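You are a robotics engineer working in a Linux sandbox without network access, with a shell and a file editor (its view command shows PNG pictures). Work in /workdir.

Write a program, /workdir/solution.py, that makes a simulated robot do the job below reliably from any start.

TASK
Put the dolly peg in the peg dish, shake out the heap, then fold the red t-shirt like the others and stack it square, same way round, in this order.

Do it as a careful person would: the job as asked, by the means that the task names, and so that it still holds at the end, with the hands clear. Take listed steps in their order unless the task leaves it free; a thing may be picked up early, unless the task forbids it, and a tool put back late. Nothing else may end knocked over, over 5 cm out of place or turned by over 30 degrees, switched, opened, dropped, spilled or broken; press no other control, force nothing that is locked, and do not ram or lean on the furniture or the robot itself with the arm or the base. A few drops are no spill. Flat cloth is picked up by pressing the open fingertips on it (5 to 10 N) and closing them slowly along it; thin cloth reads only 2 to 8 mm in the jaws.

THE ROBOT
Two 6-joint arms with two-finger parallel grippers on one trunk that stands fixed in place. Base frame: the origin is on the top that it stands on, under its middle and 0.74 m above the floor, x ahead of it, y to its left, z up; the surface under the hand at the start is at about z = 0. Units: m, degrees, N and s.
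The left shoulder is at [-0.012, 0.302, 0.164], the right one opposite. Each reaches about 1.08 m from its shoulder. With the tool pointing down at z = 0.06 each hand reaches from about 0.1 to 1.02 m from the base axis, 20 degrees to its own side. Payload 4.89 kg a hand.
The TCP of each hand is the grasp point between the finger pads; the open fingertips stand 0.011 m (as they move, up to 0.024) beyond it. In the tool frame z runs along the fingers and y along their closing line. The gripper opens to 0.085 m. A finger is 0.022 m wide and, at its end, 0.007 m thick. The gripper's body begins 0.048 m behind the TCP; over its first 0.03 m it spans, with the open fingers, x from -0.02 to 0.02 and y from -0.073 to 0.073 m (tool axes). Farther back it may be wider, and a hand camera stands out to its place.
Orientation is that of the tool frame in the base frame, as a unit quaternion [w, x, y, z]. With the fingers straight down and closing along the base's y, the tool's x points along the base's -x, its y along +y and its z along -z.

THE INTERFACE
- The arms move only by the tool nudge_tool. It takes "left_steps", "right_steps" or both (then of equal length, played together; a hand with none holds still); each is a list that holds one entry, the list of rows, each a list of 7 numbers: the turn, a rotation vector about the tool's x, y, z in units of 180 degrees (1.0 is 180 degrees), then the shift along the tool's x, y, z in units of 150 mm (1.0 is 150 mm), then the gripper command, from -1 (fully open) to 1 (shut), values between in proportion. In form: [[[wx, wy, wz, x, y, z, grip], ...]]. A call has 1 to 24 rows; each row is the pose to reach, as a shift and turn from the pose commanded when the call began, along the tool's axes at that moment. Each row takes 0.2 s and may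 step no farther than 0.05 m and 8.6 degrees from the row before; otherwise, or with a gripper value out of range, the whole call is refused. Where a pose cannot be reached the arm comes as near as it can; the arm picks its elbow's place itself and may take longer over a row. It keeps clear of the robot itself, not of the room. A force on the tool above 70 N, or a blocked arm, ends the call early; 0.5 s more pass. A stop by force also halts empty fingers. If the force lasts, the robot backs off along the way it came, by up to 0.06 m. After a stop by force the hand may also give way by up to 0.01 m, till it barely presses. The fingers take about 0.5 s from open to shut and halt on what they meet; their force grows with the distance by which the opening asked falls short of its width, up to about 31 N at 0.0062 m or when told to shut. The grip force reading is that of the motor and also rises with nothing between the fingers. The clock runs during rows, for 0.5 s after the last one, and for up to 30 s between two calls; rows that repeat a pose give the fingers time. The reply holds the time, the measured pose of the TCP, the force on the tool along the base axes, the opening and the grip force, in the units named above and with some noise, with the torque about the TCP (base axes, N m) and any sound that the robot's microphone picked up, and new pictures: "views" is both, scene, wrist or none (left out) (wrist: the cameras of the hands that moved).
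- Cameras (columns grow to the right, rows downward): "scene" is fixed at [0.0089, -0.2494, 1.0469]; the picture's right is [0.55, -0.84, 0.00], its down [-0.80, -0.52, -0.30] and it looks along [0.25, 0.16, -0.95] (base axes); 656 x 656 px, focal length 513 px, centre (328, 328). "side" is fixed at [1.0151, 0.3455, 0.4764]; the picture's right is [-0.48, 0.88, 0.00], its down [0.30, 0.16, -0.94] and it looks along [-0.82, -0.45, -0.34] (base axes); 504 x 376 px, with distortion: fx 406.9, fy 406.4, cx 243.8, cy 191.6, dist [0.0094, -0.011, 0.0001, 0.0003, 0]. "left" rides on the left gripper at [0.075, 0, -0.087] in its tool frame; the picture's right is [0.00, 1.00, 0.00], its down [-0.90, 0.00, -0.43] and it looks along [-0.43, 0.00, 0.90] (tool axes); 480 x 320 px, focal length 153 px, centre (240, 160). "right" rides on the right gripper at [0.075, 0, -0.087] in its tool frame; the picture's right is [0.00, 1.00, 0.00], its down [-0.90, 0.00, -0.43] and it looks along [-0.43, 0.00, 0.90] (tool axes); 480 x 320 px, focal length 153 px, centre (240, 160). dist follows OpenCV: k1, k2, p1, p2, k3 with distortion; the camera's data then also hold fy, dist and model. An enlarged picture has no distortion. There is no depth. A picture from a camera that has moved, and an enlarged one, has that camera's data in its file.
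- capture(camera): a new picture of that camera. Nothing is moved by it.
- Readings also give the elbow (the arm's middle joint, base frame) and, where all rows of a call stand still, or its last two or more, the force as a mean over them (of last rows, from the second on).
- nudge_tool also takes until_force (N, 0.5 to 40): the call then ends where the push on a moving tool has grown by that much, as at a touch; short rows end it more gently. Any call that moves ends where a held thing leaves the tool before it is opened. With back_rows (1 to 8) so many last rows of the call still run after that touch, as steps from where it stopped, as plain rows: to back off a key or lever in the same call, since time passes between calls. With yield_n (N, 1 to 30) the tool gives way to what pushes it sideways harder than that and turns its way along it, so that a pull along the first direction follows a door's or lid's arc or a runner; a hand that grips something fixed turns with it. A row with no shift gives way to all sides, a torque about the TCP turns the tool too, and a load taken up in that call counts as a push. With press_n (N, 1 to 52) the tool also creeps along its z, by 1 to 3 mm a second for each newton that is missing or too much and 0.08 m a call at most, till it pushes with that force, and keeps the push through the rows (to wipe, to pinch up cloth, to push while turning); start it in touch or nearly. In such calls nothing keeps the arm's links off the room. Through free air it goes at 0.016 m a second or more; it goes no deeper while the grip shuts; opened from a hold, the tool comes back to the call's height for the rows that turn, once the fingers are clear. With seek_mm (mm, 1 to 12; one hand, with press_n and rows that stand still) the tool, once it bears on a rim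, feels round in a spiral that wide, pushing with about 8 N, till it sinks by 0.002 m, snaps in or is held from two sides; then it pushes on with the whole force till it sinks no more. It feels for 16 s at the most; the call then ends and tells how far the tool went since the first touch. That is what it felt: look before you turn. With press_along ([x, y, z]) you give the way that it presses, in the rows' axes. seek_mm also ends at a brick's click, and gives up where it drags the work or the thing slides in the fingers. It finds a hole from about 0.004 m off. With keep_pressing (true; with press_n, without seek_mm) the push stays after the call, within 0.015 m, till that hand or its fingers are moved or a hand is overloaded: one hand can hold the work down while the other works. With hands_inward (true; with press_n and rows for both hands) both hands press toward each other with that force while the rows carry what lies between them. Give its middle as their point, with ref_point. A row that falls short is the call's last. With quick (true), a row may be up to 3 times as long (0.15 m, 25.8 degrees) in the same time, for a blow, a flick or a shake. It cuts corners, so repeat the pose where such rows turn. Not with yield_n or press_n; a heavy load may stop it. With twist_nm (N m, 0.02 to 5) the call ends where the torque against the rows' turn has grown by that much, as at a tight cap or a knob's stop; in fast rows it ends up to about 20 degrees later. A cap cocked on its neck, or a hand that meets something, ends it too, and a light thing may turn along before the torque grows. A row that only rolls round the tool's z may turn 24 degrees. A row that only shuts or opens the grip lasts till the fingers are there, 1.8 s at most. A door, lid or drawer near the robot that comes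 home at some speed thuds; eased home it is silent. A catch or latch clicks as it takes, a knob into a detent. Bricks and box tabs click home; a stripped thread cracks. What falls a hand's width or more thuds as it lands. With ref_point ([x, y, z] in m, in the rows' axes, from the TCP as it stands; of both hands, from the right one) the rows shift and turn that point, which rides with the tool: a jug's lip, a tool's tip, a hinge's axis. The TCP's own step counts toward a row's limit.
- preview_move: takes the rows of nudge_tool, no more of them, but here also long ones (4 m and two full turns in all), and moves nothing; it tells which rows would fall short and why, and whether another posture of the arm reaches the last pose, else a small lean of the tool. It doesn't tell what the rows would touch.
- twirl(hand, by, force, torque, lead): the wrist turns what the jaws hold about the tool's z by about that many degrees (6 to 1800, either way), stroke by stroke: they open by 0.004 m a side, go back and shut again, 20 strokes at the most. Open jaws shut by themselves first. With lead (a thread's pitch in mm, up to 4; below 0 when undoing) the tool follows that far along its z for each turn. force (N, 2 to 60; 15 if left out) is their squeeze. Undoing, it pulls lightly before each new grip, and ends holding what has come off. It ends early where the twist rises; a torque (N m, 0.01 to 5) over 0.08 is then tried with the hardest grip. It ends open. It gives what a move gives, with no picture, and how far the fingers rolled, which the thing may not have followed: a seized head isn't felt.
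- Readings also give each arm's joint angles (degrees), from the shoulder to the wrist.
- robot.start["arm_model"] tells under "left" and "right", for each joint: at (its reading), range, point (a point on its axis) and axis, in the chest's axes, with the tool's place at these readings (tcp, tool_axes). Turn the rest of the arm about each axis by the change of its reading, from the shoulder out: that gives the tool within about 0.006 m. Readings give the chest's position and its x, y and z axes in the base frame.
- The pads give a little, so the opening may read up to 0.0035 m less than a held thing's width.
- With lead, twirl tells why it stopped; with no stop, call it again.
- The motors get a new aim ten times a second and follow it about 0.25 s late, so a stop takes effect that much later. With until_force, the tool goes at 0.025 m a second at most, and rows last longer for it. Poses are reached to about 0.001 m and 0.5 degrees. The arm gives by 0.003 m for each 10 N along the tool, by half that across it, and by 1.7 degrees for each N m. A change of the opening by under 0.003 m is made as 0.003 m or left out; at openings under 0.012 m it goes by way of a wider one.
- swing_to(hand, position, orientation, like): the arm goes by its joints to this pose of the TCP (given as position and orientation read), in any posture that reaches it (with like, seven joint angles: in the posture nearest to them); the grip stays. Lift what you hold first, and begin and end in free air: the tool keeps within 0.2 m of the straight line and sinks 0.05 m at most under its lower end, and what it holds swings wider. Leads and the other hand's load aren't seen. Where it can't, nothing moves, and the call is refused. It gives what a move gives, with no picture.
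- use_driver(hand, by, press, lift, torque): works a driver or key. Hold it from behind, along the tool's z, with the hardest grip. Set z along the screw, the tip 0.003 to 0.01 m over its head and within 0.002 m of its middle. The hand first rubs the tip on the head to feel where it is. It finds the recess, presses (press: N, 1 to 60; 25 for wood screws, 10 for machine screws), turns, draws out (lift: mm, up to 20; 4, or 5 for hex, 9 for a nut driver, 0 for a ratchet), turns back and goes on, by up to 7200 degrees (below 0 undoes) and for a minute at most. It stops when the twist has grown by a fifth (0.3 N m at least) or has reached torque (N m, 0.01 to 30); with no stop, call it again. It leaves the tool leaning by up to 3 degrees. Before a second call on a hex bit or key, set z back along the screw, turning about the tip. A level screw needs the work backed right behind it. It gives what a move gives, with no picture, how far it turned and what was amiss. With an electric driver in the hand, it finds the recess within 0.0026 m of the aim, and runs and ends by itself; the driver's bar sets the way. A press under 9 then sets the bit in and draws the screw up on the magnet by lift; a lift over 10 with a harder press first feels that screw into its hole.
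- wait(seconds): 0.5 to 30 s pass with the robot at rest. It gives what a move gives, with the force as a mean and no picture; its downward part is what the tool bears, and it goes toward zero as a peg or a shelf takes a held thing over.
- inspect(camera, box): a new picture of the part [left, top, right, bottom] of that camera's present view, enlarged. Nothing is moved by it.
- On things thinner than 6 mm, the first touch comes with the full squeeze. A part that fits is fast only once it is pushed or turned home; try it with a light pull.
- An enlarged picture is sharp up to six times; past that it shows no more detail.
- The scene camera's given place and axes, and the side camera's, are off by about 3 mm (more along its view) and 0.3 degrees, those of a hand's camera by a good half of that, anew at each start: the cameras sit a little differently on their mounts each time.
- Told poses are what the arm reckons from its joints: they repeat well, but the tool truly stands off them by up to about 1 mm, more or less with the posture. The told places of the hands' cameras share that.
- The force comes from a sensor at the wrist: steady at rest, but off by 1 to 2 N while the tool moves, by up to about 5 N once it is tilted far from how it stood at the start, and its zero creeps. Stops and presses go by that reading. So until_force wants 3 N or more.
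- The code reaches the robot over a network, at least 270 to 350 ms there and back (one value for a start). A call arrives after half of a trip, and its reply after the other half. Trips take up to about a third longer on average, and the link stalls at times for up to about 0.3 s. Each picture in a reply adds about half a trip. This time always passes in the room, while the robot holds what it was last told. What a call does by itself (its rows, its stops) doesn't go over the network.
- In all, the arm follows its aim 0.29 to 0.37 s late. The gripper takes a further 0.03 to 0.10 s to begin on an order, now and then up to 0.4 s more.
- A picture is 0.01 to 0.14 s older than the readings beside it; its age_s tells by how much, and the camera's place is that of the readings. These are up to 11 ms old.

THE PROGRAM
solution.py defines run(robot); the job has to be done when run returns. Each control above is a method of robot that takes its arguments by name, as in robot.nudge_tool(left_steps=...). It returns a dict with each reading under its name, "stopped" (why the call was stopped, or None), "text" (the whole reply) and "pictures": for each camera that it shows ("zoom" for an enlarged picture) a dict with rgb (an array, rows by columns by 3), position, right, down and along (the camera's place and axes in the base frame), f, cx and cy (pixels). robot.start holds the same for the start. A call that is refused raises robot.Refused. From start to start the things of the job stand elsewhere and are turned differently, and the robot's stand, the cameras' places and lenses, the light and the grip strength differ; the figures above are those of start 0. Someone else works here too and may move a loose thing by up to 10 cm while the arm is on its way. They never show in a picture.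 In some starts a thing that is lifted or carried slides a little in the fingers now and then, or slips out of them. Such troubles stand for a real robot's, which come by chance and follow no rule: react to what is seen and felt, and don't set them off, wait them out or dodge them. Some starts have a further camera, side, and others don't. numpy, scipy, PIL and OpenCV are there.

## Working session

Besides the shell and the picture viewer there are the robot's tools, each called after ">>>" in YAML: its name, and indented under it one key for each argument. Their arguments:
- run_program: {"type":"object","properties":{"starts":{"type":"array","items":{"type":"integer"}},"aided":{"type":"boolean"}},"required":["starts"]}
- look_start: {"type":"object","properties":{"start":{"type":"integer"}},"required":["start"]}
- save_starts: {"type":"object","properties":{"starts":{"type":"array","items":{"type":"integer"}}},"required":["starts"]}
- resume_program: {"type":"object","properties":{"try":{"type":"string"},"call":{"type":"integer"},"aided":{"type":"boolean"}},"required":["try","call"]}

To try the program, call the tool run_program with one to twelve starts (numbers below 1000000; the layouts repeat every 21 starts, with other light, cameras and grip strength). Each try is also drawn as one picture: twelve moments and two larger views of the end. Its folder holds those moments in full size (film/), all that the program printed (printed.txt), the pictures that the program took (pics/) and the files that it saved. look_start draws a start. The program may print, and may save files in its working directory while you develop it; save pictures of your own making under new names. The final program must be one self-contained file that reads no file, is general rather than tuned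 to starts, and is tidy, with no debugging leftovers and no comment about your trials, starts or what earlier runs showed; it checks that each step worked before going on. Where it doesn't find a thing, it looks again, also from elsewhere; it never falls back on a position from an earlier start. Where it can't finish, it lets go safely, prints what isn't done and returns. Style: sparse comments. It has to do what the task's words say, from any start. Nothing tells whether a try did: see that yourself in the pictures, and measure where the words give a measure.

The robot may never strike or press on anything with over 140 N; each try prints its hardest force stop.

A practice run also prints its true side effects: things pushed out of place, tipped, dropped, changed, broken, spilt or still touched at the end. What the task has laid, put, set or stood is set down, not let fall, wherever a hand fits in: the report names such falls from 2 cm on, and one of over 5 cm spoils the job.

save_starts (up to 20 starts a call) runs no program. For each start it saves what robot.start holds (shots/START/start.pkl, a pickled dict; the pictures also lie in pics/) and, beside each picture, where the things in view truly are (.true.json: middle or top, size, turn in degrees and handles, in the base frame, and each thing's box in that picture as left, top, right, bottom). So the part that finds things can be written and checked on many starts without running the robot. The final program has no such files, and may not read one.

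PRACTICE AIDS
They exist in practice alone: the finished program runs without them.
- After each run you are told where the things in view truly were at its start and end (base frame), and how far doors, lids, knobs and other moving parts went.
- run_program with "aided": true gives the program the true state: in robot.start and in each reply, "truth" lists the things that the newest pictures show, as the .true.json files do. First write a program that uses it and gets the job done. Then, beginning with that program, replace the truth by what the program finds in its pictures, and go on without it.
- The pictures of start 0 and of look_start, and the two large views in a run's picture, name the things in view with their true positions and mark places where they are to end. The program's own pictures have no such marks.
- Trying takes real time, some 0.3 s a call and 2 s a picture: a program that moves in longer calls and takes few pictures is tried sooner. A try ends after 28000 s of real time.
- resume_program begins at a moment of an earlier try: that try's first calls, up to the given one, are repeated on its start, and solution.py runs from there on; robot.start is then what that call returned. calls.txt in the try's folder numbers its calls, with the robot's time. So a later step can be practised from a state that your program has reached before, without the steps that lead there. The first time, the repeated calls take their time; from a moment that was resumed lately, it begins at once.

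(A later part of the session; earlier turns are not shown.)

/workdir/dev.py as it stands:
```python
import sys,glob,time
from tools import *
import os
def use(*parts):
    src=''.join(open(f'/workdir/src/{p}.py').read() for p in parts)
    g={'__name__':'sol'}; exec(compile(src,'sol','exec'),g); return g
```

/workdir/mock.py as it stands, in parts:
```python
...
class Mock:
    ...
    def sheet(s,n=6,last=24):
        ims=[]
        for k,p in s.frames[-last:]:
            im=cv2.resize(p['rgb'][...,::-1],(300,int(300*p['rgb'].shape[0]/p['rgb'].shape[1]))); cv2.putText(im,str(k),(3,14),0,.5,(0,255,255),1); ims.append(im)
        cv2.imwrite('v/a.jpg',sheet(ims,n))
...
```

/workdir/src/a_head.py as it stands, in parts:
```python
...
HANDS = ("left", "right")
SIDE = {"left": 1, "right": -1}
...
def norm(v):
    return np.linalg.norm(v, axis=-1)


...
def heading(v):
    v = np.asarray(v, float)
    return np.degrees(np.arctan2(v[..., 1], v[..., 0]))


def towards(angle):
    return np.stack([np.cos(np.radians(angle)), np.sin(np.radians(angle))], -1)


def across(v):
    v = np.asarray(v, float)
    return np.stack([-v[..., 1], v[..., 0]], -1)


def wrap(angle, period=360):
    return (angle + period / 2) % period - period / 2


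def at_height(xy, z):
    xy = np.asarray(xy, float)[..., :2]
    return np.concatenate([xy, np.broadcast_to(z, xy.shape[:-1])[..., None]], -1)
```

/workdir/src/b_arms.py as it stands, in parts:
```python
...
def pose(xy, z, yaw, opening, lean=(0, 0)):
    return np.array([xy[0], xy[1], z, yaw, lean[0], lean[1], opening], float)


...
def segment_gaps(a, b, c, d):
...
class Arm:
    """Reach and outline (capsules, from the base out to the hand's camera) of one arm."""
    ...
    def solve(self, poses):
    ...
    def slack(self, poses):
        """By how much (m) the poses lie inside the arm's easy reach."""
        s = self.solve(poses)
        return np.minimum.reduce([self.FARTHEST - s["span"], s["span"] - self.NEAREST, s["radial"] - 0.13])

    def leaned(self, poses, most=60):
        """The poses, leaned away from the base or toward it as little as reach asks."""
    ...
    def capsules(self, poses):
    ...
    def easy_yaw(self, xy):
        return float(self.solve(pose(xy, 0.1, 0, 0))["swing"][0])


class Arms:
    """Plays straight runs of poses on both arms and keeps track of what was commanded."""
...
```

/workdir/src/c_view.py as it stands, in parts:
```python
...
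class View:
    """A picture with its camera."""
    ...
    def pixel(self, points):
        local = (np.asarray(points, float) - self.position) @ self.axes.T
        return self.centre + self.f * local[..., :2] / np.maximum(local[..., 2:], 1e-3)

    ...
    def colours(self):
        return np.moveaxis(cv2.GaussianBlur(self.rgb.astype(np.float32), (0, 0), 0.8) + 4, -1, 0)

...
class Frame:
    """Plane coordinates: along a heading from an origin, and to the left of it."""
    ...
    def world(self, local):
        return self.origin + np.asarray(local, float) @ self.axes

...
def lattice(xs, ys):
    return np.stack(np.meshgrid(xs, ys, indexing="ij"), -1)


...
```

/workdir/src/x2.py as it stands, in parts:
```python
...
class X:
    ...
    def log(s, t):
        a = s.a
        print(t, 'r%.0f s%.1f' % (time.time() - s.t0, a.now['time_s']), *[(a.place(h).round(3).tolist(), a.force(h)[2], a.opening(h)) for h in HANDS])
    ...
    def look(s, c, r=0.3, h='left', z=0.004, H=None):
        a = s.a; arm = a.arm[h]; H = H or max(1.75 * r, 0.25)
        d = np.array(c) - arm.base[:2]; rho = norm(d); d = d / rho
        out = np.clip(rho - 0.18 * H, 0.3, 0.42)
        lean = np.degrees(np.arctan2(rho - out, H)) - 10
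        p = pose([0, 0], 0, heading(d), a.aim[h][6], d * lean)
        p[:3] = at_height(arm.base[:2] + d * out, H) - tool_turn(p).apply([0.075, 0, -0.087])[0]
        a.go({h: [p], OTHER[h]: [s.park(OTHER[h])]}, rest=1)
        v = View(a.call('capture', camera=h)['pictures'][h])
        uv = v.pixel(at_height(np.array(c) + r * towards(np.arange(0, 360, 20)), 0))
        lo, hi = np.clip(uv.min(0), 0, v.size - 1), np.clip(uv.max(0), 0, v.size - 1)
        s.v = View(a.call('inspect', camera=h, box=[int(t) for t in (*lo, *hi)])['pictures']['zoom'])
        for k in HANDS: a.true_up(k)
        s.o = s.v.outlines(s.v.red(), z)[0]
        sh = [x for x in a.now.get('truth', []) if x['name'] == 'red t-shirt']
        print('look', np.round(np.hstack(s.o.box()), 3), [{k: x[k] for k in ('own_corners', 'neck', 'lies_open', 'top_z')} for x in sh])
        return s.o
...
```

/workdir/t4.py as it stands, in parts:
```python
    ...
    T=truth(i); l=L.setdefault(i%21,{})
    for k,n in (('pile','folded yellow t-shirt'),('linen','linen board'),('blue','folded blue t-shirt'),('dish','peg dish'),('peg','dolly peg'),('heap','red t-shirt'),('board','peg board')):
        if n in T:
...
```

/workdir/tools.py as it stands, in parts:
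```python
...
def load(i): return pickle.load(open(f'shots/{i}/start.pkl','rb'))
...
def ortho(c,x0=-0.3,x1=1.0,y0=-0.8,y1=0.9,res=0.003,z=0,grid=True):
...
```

```bash
cd /workdir; cat > t5.py <<'E'
from dev import *
globals().update(use('a_head','b_arms','c_view','d_shirt'))
class Rb: start=load(1)
A=Arms(Rb)
L=json.load(open('lay.json'))
L['0']['pile']=[0.12,0.17,-90]; L['4']['pile']=[.24,-.225,45]; L['17']['pile']=[.235,-.225,45]
LEANS=np.vstack([[[0,0]]]+[r*towards(np.arange(n)*360/n) for r,n in((15,6),(30,12),(45,16))])
def gaps(pl,pr):
    (a,b),(c,d)=A.arm['left'].capsules(pl),A.arm['right'].capsules(pr); r=Arm.RADII
    return (segment_gaps(a[:,None,:,None],b[:,None,:,None],c[None,:,None],d[None,:,None])-r[:,None]-r).min((2,3))
def mast(h,p):
    a,b=A.arm[h].capsules(p); return (segment_gaps(a[:,2:,None],b[:,2:,None],A.MAST[:,0],A.MAST[:,1])-Arm.RADII[2:,None]-A.MAST_RADII).min((1,2))
for k in [0,1,8,11,16,5,20,2,9,12,14,15,10]:
    x,y,yaw=L[str(k)]['pile']; P=np.array([x,y]); d=towards(yaw+90); u=-d; out=[]
    for H in (1,-1):
        best=None
        for fl in itertools.product((1,-1),repeat=2):
            tot=0; det=[]
            for off,z,lean in ((.1,.5,0),(-.115,.275,0),(.1,.095,30)):
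                c={}; ps={}
                for h,f in zip(HANDS,fl):
                    p=P+d*off+H*SIDE[h]*across(u)*.07; e=A.arm[h].easy_yaw(p)
                    q=np.tile(pose(p,z,e+wrap(heading(u)+90*f-e),0,u*lean),(len(LEANS),1)); q0=q.copy(); q[:,4:6]+=LEANS
                    q=A.arm[h].leaned(q); ps[h]=q
                    c[h]=norm(q[:,4:6]-q0[:,4:6])+1000*(A.arm[h].slack(q)<-.002)+2000*np.maximum(.04-mast(h,q),0)+1000*(abs(q[:,3]-A.arm[h].solve(q)['swing'])>160)
                g=gaps(ps['left'],ps['right']); C=c['left'][:,None]+c['right']+2000*np.maximum(.04-g,0)
                i,j=np.unravel_index(C.argmin(),C.shape); tot+=C[i,j]; det.append('%d/%d/%.0f'%(c['left'][i],c['right'][j],g[i,j]*1000))
            if best is None or tot<best[0]: best=(round(tot),fl,det)
        out.append(best)
    print(k,out)
E
python3 t5.py
```

```text
0 [(230, (1, 1), ['30/36/46', '58/45/41', '15/45/49']), (55, (1, -1), ['6/0/48', '18/30/41', '0/0/56'])]
1 [(8, (-1, 1), ['5/0/65', '1/0/58', '0/0/56']), (176, (1, -1), ['45/30/45', '45/15/51', '41/0/57'])]
8 [(22, (-1, 1), ['0/0/56', '0/0/56', '0/21/50']), (175, (1, -1), ['24/45/41', '45/15/42', '45/0/45'])]
11 [(0, (-1, 1), ['0/0/56', '0/0/56', '0/0/56']), (176, (1, -1), ['45/30/45', '45/10/44', '45/0/41'])]
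16 [(21, (-1, 1), ['14/0/80', '6/0/66', '0/0/50']), (215, (1, -1), ['45/30/25', '45/15/33', '20/14/41'])]
5 [(11, (-1, 1), ['0/0/40', '0/0/49', '11/0/44']), (89, (1, 1), ['30/3/43', '0/30/44', '25/0/40'])]
20 [(19, (-1, 1), ['0/0/35', '0/0/47', '5/0/38']), (121, (1, 1), ['45/18/42', '15/15/45', '0/25/48'])]
2 [(0, (-1, 1), ['0/0/56', '0/0/56', '0/0/56']), (150, (1, 1), ['0/45/42', '15/30/44', '15/45/46'])]
9 [(0, (-1, 1), ['0/0/56', '0/0/56', '0/0/56']), (150, (1, 1), ['0/45/42', '15/30/46', '15/45/41'])]
12 [(16, (-1, 1), ['0/14/58', '0/1/52', '0/0/56']), (155, (1, 1), ['0/45/40', '30/15/47', '20/45/45'])]
14 [(25, (-1, 1), ['0/16/39', '0/6/55', '0/0/56']), (178, (1, 1), ['0/45/48', '30/15/44', '39/45/38'])]
15 [(35, (-1, 1), ['0/17/44', '0/17/46', '0/0/56']), (180, (1, 1), ['8/30/40', '45/0/39', '49/45/41'])]
10 [(67, (-1, 1), ['0/30/44', '0/15/54', '15/6/64']), (262, (1, 1), ['5/45/43', '30/30/52', '42/45/8'])]
```

```bash
cd /workdir; cat > t6.py <<'E'
from dev import *
globals().update(use('a_head','b_arms','c_view','d_shirt'))
L=json.load(open('lay.json')); S={}; crops=[]
for i in sorted(int(d) for d in os.listdir('shots')):
    s=load(i); l=L[str(i%21)]
    for cam in ('scene','left','right'):
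        v=View(s['pictures'][cam]); seen={t['name'] for t in json.load(open(f'shots/{i}/pics/000_{cam}.true.json'))['things']}
        c=np.log(v.colours()); 
        def at(P):
            uv=v.pixel(P).round().astype(int); ok=(uv>=0).all(1)&(uv<v.size).all(1)
            return np.median(c[:,uv[ok,1],uv[ok,0]],1) if ok.sum()>len(P)/2 else None
        m=(c[2]-c[0]>.2)&(c[1]>c[0])&(c[1]>3.6)
        if m.sum()<3000: continue
        t=np.median(c[:,m],1); S.setdefault('table',[]).append([t[0]-t[1],t[2]-t[1],t[1]])
        for k,n,z,a,b in (('peg','dolly peg',.02,.035,.002),('dish','peg dish',.02,.04,.015),('pile','folded yellow t-shirt',.05,.06,.06),('heap','red t-shirt',.06,.04,.04)):
            if n in seen and k in l:
                q=at(at_height(Frame(l[k][:2],(l[k]+[0])[2]).world(lattice(np.linspace(-a,a,7),np.linspace(-b,b,3)).reshape(-1,2)),z))
                if q is not None: q=q-t; S.setdefault(k,[]).append([q[0]-q[1],q[2]-q[1],q[1]])
    if i<42 and i%2==0 or i in(1,5,9,15,17):
        p=(np.array(l['peg'][:2])+l.get('dish',l['peg'])[:2])/2
        crops.append(ortho(s['pictures']['scene'],p[0]-.2,p[0]+.2,p[1]-.2,p[1]+.2,.0015,.015,False)); cv2.putText(crops[-1],str(i),(3,14),0,.5,(0,255,255),1)
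for k,v in S.items(): print(k,len(v),np.percentile(v,[0,5,50,95,100],axis=0).T.round(2).tolist())
cv2.imwrite('v/a.jpg',sheet(crops,7))
E
python3 t6.py
```

```text
table 137 [[-0.27, -0.25, -0.18, -0.15, -0.13], [0.05, 0.06, 0.09, 0.14, 0.17], [4.52, 4.67, 4.82, 5.03, 5.12]]
peg 62 [[0.01, 0.06, 0.3, 0.35, 0.46], [-0.43, -0.41, -0.35, -0.15, -0.02], [-0.56, -0.25, 0.19, 0.36, 0.46]]
dish 70 [[0.18, 0.19, 0.23, 0.27, 0.4], [-0.26, -0.23, -0.17, -0.14, -0.12], [-0.07, 0.09, 0.24, 0.35, 0.41]]
heap 105 [[0.85, 0.93, 1.01, 1.08, 1.22], [-0.37, -0.28, -0.22, -0.17, -0.1], [-1.22, -1.11, -0.93, -0.7, -0.38]]
pile 85 [[0.03, 0.3, 0.39, 0.45, 0.54], [-1.03, -0.99, -0.91, -0.72, -0.07], [-0.23, -0.14, 0.03, 0.15, 0.38]]
```

View /workdir/v/a.jpg

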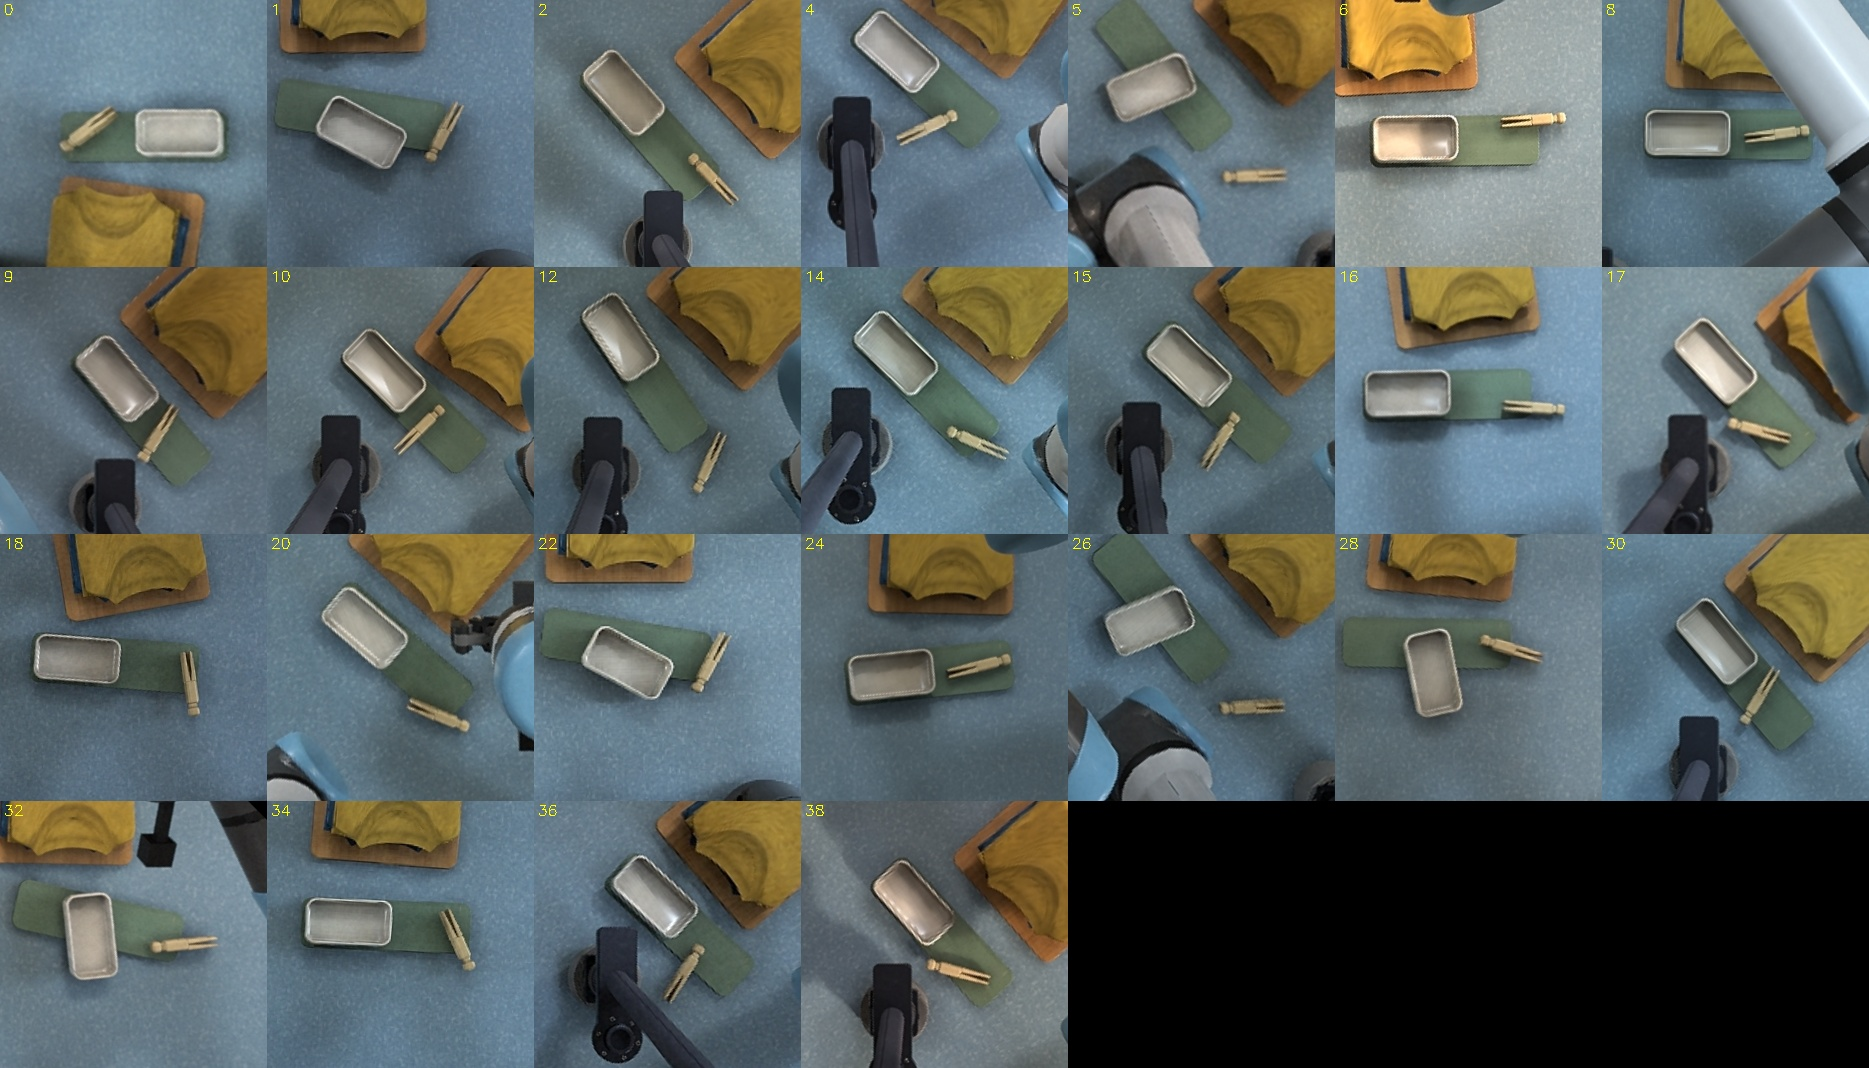

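```bash
cd /workdir; ls; wc -l src/*; cat src/a_head.py src/b_arms.py
```

```text
dev.py
grid.py
lay.json
mock.py
pics
runs
sh.py
shots
solution.py
src
start0
t1.py
t2.py
t3.py
t4.py
t5.py
t6.py
t_fk.py
tools.py
top.py
v
   51 src/a_head.py
  226 src/b_arms.py
  104 src/c_view.py
   98 src/d_shirt.py
   27 src/e1.py
   52 src/e2.py
   34 src/e3.py
   35 src/e4.py
   54 src/e5.py
   42 src/e6.py
   34 src/e7.py
   30 src/e8.py
   42 src/e9.py
   75 src/motion0.py
   49 src/util0.py
   76 src/x2.py
    1 src/x_model.py
   63 src/x_util.py
    1 src/x_var.py
 1094 total
"""Put the dolly peg in its dish, shake out the red t-shirt, fold it like the others and stack it."""
import itertools

import cv2
import numpy as np
from scipy import ndimage, optimize
from scipy.spatial.transform import Rotation

HANDS = ("left", "right")
SIDE = {"left": 1, "right": -1}
OTHER = {"left": "right", "right": "left"}
WIDE = 0.085
UP = np.array([0.0, 0.0, 1.0])


class GiveUp(Exception):
    pass


def norm(v):
    return np.linalg.norm(v, axis=-1)


def unit(v):
    v = np.asarray(v, float)
    return v / np.maximum(norm(v), 1e-9)[..., None]


def heading(v):
    v = np.asarray(v, float)
    return np.degrees(np.arctan2(v[..., 1], v[..., 0]))


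def towards(angle):
    return np.stack([np.cos(np.radians(angle)), np.sin(np.radians(angle))], -1)


def across(v):
    v = np.asarray(v, float)
    return np.stack([-v[..., 1], v[..., 0]], -1)


def wrap(angle, period=360):
    return (angle + period / 2) % period - period / 2


def at_height(xy, z):
    xy = np.asarray(xy, float)[..., :2]
    return np.concatenate([xy, np.broadcast_to(z, xy.shape[:-1])[..., None]], -1)


# ---------------------------------------------------------------- arms
# A pose is [x, y, z, yaw, lean x, lean y, opening]. At yaw 0 the jaws close along the base's y;
# the lean (degrees) is the way that the fingers point, off the vertical.

def pose(xy, z, yaw, opening, lean=(0, 0)):
    return np.array([xy[0], xy[1], z, yaw, lean[0], lean[1], opening], float)


def changed(old, xy=None, z=None, yaw=None, opening=None, lean=None):
    new = np.array(old, float)
    for where, value in ((slice(0, 2), xy), (2, z), (3, yaw), (slice(4, 6), lean), (6, opening)):
        if value is not None:
            new[where] = value
    return new


def tool_turn(poses):
    poses = np.atleast_2d(poses)
    nil = np.zeros(len(poses))
    lean = Rotation.from_rotvec(np.c_[poses[:, 5], -poses[:, 4], nil], degrees=True)
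    return lean * Rotation.from_rotvec(np.c_[nil, nil, poses[:, 3]], degrees=True) * Rotation.from_quat([0, 1, 0, 0])


def tip_reach(opening):
    """How far the fingertips stand beyond the TCP."""
    return np.sqrt(0.057 ** 2 - np.maximum(opening / 2 - 0.005, 0) ** 2) - 0.0327


def segment_gaps(a, b, c, d):
    u, v, w = b - a, d - c, a - c
    uu, uv, vv, uw, vw = ((p * q).sum(-1) for p, q in ((u, u), (u, v), (v, v), (u, w), (v, w)))
    s = np.clip((uv * vw - vv * uw) / (uu * vv - uv ** 2 + 1e-12), 0, 1)
    t = np.clip((uv * s + vw) / (vv + 1e-12), 0, 1)
    s = np.clip((uv * t - uw) / (uu + 1e-12), 0, 1)
    return norm(w + s[..., None] * u - t[..., None] * v)


class Arm:
    """Reach and outline (capsules, from the base out to the hand's camera) of one arm."""
    RADII = np.array([0.075, 0.062, 0.052, 0.062, 0.044, 0.042, 0.042, 0.042, 0.022, 0.014, 0.022])
    NEAREST, FARTHEST = 0.21, 0.785

    def __init__(self, start, hand):
        model = start["arm_model"][hand]
        point = np.array(model["point"]) + start["chest position"]
        axis = np.array(model["axis"])
        self.side, self.base = SIDE[hand], point[0]
        flat = point - np.outer((point - self.base) @ axis[1], axis[1])
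        wrist = point[5] + axis[5] * ((point[6] - point[5]) @ axis[5])
        self.upper, self.fore = norm(flat[3] - flat[1]), norm(flat[4] - flat[3])
        self.offset, self.link = abs((wrist - self.base) @ axis[1]), norm(wrist - point[5])
        self.tool = norm(np.array(model["tcp"]) + start["chest position"] - wrist)

    def solve(self, poses):
        poses = np.atleast_2d(poses)
        axes = tool_turn(poses).as_matrix()
        wrist = poses[:, :3] - self.tool * axes[..., 2]
        out = (wrist - self.base)[:, :2]
        swing = heading(out) + self.side * np.degrees(np.arcsin(np.minimum(self.offset / norm(out), 1)))
        ahead = at_height(towards(swing), 0)
        inward = self.side * np.cross(ahead, UP)
        link = unit(self.side * np.cross(inward, axes[..., 2]))
        knuckle = wrist - self.link * link - self.offset * inward
        return dict(axes=axes, wrist=wrist, swing=swing, ahead=ahead, inward=inward, link=link, knuckle=knuckle,
                    span=norm(knuckle - self.base), radial=((knuckle - self.base) * ahead).sum(-1))

    def slack(self, poses):
        """By how much (m) the poses lie inside the arm's easy reach."""
        s = self.solve(poses)
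        return np.minimum.reduce([self.FARTHEST - s["span"], s["span"] - self.NEAREST, s["radial"] - 0.13])

    def leaned(self, poses, most=60):
        """The poses, leaned away from the base or toward it as little as reach asks."""
        poses = np.array(np.atleast_2d(poses), float)
        short = np.nonzero(self.slack(poses) < 0)[0]
        if len(short):
            far = self.solve(poses[short])["span"] > 0.6
            way = unit(poses[short, :2] - self.base[:2]) * np.where(far, 1, -1)[:, None]
            low, high = np.zeros(len(short)), np.full(len(short), float(most))
            for _ in range(9):
                trial = poses[short]
                trial[:, 4:6] += way * (low + high)[:, None] / 2
                good = self.slack(trial) >= 0
                low, high = np.where(good, low, (low + high) / 2), np.where(good, (low + high) / 2, high)
            poses[short, 4:6] += way * high[:, None]
        return poses

    def capsules(self, poses):
        poses = np.atleast_2d(poses)
        s = self.solve(poses)
        base, inward, knuckle, wrist, tcp = self.base + 0 * s["wrist"], s["inward"], s["knuckle"], s["wrist"], poses[:, :3]
        x, y, z = s["axes"].transpose(2, 0, 1)
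        span = np.minimum(s["span"], self.upper + self.fore - 1e-4)
        rise = np.arctan2(knuckle[:, 2] - base[:, 2], s["radial"])
        rise += np.arccos(np.clip((span ** 2 + self.upper ** 2 - self.fore ** 2) / (2 * span * self.upper), -1, 1))
        elbow = base + self.upper * (np.cos(rise)[:, None] * s["ahead"] + np.sin(rise)[:, None] * UP)
        jaws = np.maximum(poses[:, 6:7] / 2 + 0.01, 0.042)
        tips = poses[:, 6:7] / 2
        ends = [(base - 0.12 * UP, base), (base, base + 0.16 * inward), (base + 0.138 * inward, elbow + 0.138 * inward),
                (elbow + 0.16 * inward, elbow), (elbow, knuckle), (knuckle - 0.02 * inward, knuckle + self.offset * inward),
                (wrist - (self.link + 0.03) * s["link"], wrist), (wrist - 0.03 * z, tcp - 0.11 * z),
                (tcp - 0.055 * z - jaws * y, tcp - 0.055 * z + jaws * y), (tcp - tips * y, tcp + tips * y),
                (tcp - 0.12 * z, tcp - 0.095 * z + 0.075 * x)]
        return np.array(ends).transpose(1, 2, 0, 3)

    def easy_yaw(self, xy):
        return float(self.solve(pose(xy, 0.1, 0, 0))["swing"][0])


class Arms:
    """Plays straight runs of poses on both arms and keeps track of what was commanded."""
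    MAST = np.array([[[0.04, 0, 0.03], [-0.04, 0, 0.1]], [[-0.04, 0, 0.1], [-0.04, 0, 1.0]]])
    MAST_RADII = np.array([0.045, 0.03])

    def __init__(self, robot):
        self.robot, self.now = robot, dict(robot.start)
        self.arm = {h: Arm(robot.start, h) for h in HANDS}
        self.sent = {h: np.array([0, 0, 0, 0, 0, 0, robot.start[h + "_opening"]], float) for h in HANDS}
        self.moved_at = dict.fromkeys(HANDS, -10.0)
        self.aim = {}
        for h in HANDS:
            self.reread(h)

    def call(self, name, **arguments):
        reply = getattr(self.robot, name)(**arguments)
        self.now.update(reply)
        return reply

    def place(self, hand):
        return np.array(self.now[hand + "_position"], float)

    def opening(self, hand):
        return self.now[hand + "_opening"]

    def force(self, hand):
        return np.array(self.now[hand + "_wrist_force"], float)

    def reread(self, hand):
        turn = Rotation.from_quat(np.roll(self.now[hand + "_orientation"], -1))
        z = turn.apply(UP)
        lean = unit(z[:2]) * np.degrees(np.arccos(np.clip(-z[2], -1, 1)))
        upright = Rotation.from_rotvec([-lean[1], lean[0], 0], degrees=True) * turn
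        easy = self.arm[hand].easy_yaw(self.place(hand))
        yaw = easy + wrap(heading(upright.apply([-1, 0, 0])) - easy)
        self.sent[hand] = pose(self.place(hand), self.place(hand)[2], yaw, min(self.sent[hand][6], WIDE), lean)
        self.aim[hand] = self.sent[hand].copy()

    def true_up(self, hand):
        """At rest in free air the reading tells the commanded place."""
        if self.now["time_s"] - self.moved_at[hand] > 0.3:
            self.sent[hand][:3] = self.place(hand)

    def clearance(self, poses):
        """Least gap (m) between the two arms and the mast, for each pair of poses."""
        ends = {h: self.arm[h].capsules(poses.get(h, self.sent[h])) for h in HANDS}
        (a, b), (c, d), radii = ends["left"], ends["right"], Arm.RADII
        gap = (segment_gaps(a[:, :, None], b[:, :, None], c[:, None], d[:, None]) - radii[:, None] - radii).min((1, 2))
        for a, b in ends.values():
            mast = segment_gaps(a[:, 2:, None], b[:, 2:, None], self.MAST[:, 0], self.MAST[:, 1])
            gap = np.minimum(gap, (mast - radii[2:, None] - self.MAST_RADII).min((1, 2)))
        return gap

    def track(self, ways, step=0.048, turn=8.2, origin=None):
        """Rows (as poses) through the waypoints; all hands pass their n-th waypoints together."""
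        last = {h: (origin or self.aim)[h] for h in ways}
        rows = {h: [] for h in ways}
        share = np.linspace(0, 1, 41)
        for goals in zip(*ways.values()):
            goals = dict(zip(ways, goals))
            cost = np.zeros(len(share) - 1)
            for h, goal in goals.items():
                line = self.arm[h].leaned(last[h] + share[:, None] * (goal - last[h]))
                turns = tool_turn(line)
                angle = np.degrees((turns[:-1].inv() * turns[1:]).magnitude())
                cost = np.maximum.reduce([cost, norm(np.diff(line[:, :3], axis=0)) / step, angle / turn])
            total = np.r_[0, np.cumsum(cost + 1e-6)]
            count = int(np.ceil(total[-1]))
            stops = np.interp(total[-1] * np.arange(1, count + 1) / count, total, share)
            for h, goal in goals.items():
                rows[h] += list(last[h] + stops[:, None] * (goal - last[h]))
            last = goals
        return {h: np.array(r) for h, r in rows.items()}

    def play(self, track, **options):
        """Sends the rows; returns whether all of them ran."""
        track = {h: np.array(t, float) for h, t in track.items()}
        sent = {h: self.arm[h].leaned(t) for h, t in track.items()}
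        limit = (0.149, 25.5) if options.get("quick") else (0.0495, 8.5)
        while True:
            over = np.zeros(len(next(iter(sent.values()))), bool)
            before = {h: np.vstack([self.sent[h], t[:-1]]) for h, t in sent.items()}
            for h, t in sent.items():
                angle = np.degrees((tool_turn(before[h]).inv() * tool_turn(t)).magnitude())
                over |= (norm(t[:, :3] - before[h][:, :3]) > limit[0]) | (angle > limit[1])
            if not over.any():
                break
            sent = {h: np.insert(t, np.nonzero(over)[0], ((t + before[h]) / 2)[over], 0) for h, t in sent.items()}
        for first in range(0, len(over), 24):
            part = {h: t[first:first + 24] for h, t in sent.items()}
            steps = {}
            for h, t in part.items():
                back = tool_turn(self.sent[h])[0].inv()
                grip = np.clip(1 - 2 * t[:, 6] / WIDE, -1, 1)
                rows = np.c_[(back * tool_turn(t)).as_rotvec() / np.pi, back.apply(t[:, :3] - self.sent[h][:3]) / 0.15, grip]
                steps[h + "_steps"] = [rows.tolist()]
            reply = self.call("nudge_tool", **steps, **options)
            short = "out of reach" in reply["text"]
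            for h, t in part.items():
                self.moved_at[h] = reply["time_s"]
                upright = np.ptp(np.vstack([self.sent[h], t])[:, 3:6], axis=0).max() < 0.01
                self.sent[h], self.aim[h] = t[-1].copy(), track[h][-1].copy()
                if short or (reply["stopped"] and not upright):
                    self.reread(h)
                elif reply["stopped"] or "press_n" in options:
                    self.sent[h][:3] = self.aim[h][:3] = self.place(h)
            if short or reply["stopped"]:
                self.trouble = reply["stopped"] or "out of reach"
                print('   STOP', [l for l in reply['text'].split('\n') if 'reach' in l or 'stop' in l])  #DBG
                return False
        return True

    def go(self, ways, step=0.048, rest=0, **options):
        track = self.track(ways, step)
        return self.play({h: np.vstack([t] + [t[-1]] * rest) for h, t in track.items()}, **options)
```

```bash
cd /workdir; cat src/c_view.py src/d_shirt.py
```

```text
# ---------------------------------------------------------------- pictures

class View:
    """A picture with its camera."""

    def __init__(self, picture):
        self.rgb = np.ascontiguousarray(picture["rgb"])
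        self.position = np.array(picture["position"], float)
        self.axes = np.array([picture["right"], picture["down"], picture["along"]], float)
        self.f, self.centre = picture["f"], np.array([picture["cx"], picture["cy"]]) - 0.5
        self.size = np.array(self.rgb.shape[1::-1])

    def pixel(self, points):
        local = (np.asarray(points, float) - self.position) @ self.axes.T
        return self.centre + self.f * local[..., :2] / np.maximum(local[..., 2:], 1e-3)

    def ground(self, pixels, z=0.0):
        rays = at_height((np.asarray(pixels, float) - self.centre) / self.f, 1.0) @ self.axes
        return (self.position + rays * (z - self.position[2]) / np.minimum(rays[..., 2:], -1e-3))[..., :2]

    def sample(self, image, points, z=0.0):
        """The image's values where a grid of points at height z shows."""
        where = np.clip(self.pixel(at_height(points, z)), -9, 9999).astype(np.float32)
        return cv2.remap(np.asarray(image, np.float32), where[..., 0], where[..., 1], cv2.INTER_LINEAR)

    def colours(self):
        return np.moveaxis(cv2.GaussianBlur(self.rgb.astype(np.float32), (0, 0), 0.8) + 4, -1, 0)

    def red(self):
        r, g, b = self.colours()
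        return (r > 1.55 * g) & (r > 1.45 * b) & (g - b < 0.2 * (r - b))

    def outlines(self, mask, z):
        """Outlines of the mask's patches on the plane at z, the largest first."""
        rings = cv2.findContours(mask.astype(np.uint8), cv2.RETR_EXTERNAL, cv2.CHAIN_APPROX_NONE)[0]
        return sorted((Outline(self.ground(r[:, 0], z)) for r in rings if len(r) > 12), key=lambda o: -o.area)


class Frame:
    """Plane coordinates: along a heading from an origin, and to the left of it."""

    def __init__(self, origin, angle):
        self.origin, self.angle = np.array(origin, float), float(angle)
        self.axes = np.array([towards(angle), towards(angle + 90)])

    def world(self, local):
        return self.origin + np.asarray(local, float) @ self.axes

    def local(self, points):
        return (np.asarray(points, float) - self.origin) @ self.axes.T


def lattice(xs, ys):
    return np.stack(np.meshgrid(xs, ys, indexing="ij"), -1)


def paint(polygons, corner, cell, shape):
    """Fills polygons on a raster whose first index runs along x."""
    image = np.zeros(shape, np.uint8)
    for polygon in polygons:
        if len(polygon) > 2:
            cv2.fillPoly(image, [np.int32(np.round((polygon - corner)[:, ::-1] / cell * 16))], 1, shift=4)
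    return image


def spaced(polygon, step):
    ring = np.vstack([polygon, polygon[:1]])
    run = np.r_[0, np.cumsum(norm(np.diff(ring, axis=0)))]
    stops = np.linspace(0, run[-1], max(int(run[-1] / step), 8), endpoint=False)
    return np.stack([np.interp(stops, run, ring[:, k]) for k in (0, 1)], -1)


class Outline:
    """A patch on the table, as a ring of points."""

    def __init__(self, ring):
        self.ring = ndimage.gaussian_filter1d(spaced(ring, 0.002), 0.7, axis=0, mode="wrap")
        self.polygon = self.ring.astype(np.float32)
        moments = cv2.moments(self.polygon * 1000)
        self.area = moments["m00"] / 1e6
        self.centre = np.array([moments["m10"], moments["m01"]]) / max(moments["m00"], 1e-9) / 1000

    def depth(self, point):
        """How far inside the point lies."""
        return cv2.pointPolygonTest(self.polygon * 1000, tuple(float(v) * 1000 for v in point), True) / 1000

    def box(self):
        """Middle, heading of the long side, length and width of the least rectangle round it."""
        middle, sides, angle = cv2.minAreaRect(self.polygon * 1000)
        return np.array(middle) / 1000, angle + 90 * (sides[1] > sides[0]), max(sides) / 1000, min(sides) / 1000

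    def farthest(self, way, near=None, within=0.04):
        ring = self.ring
        if near is not None:
            ring = ring[norm(ring - near) < max(within, norm(ring - near).min() + 0.01)]
        return ring[np.argmax(ring @ way)]

    def outward(self, point, radius=0.03):
        """The way out of the patch at a point of its edge."""
        around = lattice(*[np.arange(-radius, radius + 1e-6, 0.002)] * 2)
        inside = paint([self.ring], point - radius, 0.002, around.shape[:2]) * (norm(around) < radius)
        return -unit(around[inside > 0].sum(0))


# ---------------------------------------------------------------- the shirt's shape
# The cut of the tee, from the middle of the hem: [toward the collar, sideways].

CUT = dict(hem=(0, 0.159), armpit=(0.256, 0.157), cuff=(0.253, 0.198), tip=(0.342, 0.235),
           shoulder=(0.394, 0.128), neck=(0.422, 0.062), collar=(0.434, 0.052))
NAPE = np.array([0.418, 0.0])
PATTERN = np.array([*CUT.values(), NAPE, *[(s, -x) for s, x in list(CUT.values())[::-1]]])
MIDDLE = np.array([0.225, 0.0])


def mark(name, side):
    return np.array(CUT[name]) * (1, side)


def clipped(polygon, normal, offset):
    """The part of the polygon on the near side of a line."""
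    height, kept = polygon @ normal - offset, []
    for a, b, here, there in zip(polygon, np.roll(polygon, -1, 0), height, np.roll(height, -1)):
        if here <= 0:
            kept.append(a)
        if here * there < 0:
            kept.append(a + (b - a) * here / (here - there))
    return np.array(kept).reshape(-1, 2)


class Lie:
    """The pattern laid on the table, with the part beyond one crease turned over."""
    ROUNDING = 0.006

    def __init__(self, x, y, angle, crease=0.0, beyond=1.0):
        self.numbers = np.array([x, y, angle, crease, beyond], float)
        self.frame, self.normal, self.offset = Frame((x, y), angle), towards(crease), beyond + towards(crease) @ MIDDLE

    def turned(self, point):
        return np.asarray(point) @ self.normal > self.offset

    def world(self, points):
        over = np.maximum(np.asarray(points) @ self.normal - self.offset, 0)
        return self.frame.world(points - MIDDLE - (over + np.maximum(over - self.ROUNDING, 0))[..., None] * self.normal)

    def parts(self):
        return [self.world(clipped(PATTERN, way * self.normal, way * self.offset)) for way in (1, -1)]

    def cover(self, point):
        """How far a point of the pattern lies from the other layer; below 0 where they overlap."""
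        other = self.parts()[0 if self.turned(point) else 1]
        return -Outline(other).depth(self.world(point)) if len(other) > 2 else 1.0


class Matcher:
    """Finds the lie of the pattern that best explains an outline."""
    COARSE, FINE = (0.014, 48), (0.003, 240)

    def __init__(self):
        self.lies = [Lie(0, 0, 0)]
        for crease in range(0, 360, 8):
            far = ((PATTERN - MIDDLE) @ towards(crease)).max()
            self.lies += [Lie(0, 0, 0, crease, beyond) for beyond in np.arange(0, far - 0.03, 0.014)]
        cells = lattice(*[np.arange(self.FINE[1]) - self.FINE[1] / 2] * 2) * self.FINE[0]
        self.centres = np.array([cells[self.raster(lie.parts(), 0, *self.FINE) > 0].mean(0) for lie in self.lies])
        self.shapes = np.array([self.raster(lie.parts(), centre, *self.COARSE).ravel()
                                for lie, centre in zip(self.lies, self.centres)], np.float32)

    @staticmethod
    def raster(polygons, centre, cell, count):
        return paint(polygons, centre - np.full(2, cell * count / 2), cell, (count, count))

    def misfit(self, lie, outline, seen):
        return np.count_nonzero(self.raster(lie.parts(), outline.centre, *self.FINE) != seen) / seen.sum()

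    def fit(self, outline, flat=False):
        """Lies with their share of unexplained area, the best first."""
        angles = np.arange(0, 360, 5)
        turned = np.array([self.raster([Frame(outline.centre, a).local(outline.ring)], 0, *self.COARSE).ravel()
                           for a in angles], np.float32)
        shapes = self.shapes[:1] if flat else self.shapes
        wrong = shapes.sum(1)[:, None] + turned.sum(1) - 2 * shapes @ turned.T
        seen, guesses = self.raster([outline.ring], outline.centre, *self.FINE), []
        for k, a in zip(*np.unravel_index(np.argsort(wrong, axis=None)[:400], wrong.shape)):
            origin = outline.centre - Frame((0, 0), angles[a]).world(self.centres[k])
            lie = Lie(*origin, angles[a], *self.lies[k].numbers[3:])
            if len(guesses) < 5 and all(self.apart(lie, other) > 0.06 for other in guesses):
                guesses.append(lie)
        steps = np.array([0.008, 0.008, 3, 4, 0.008])[:3 if flat else 5]
        fits = []
        for lie in guesses:
            first = lie.numbers[:len(steps)]
            best = optimize.minimize(lambda v: self.misfit(Lie(*(first + v * steps)), outline, seen), 0 * steps,
                                     method="Nelder-Mead", options=dict(maxfev=160, xatol=0.05, fatol=1e-3, initial_simplex=np.vstack(
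                                         [0 * steps, np.eye(len(steps))])))
            fits.append((best.fun, Lie(*(first + best.x * steps))))
        return sorted(fits, key=lambda fit: fit[0])

    @staticmethod
    def apart(one, other):
        return min(norm(one.world(PATTERN) - other.world(PATTERN * (1, side))).max() for side in (1, -1))
```

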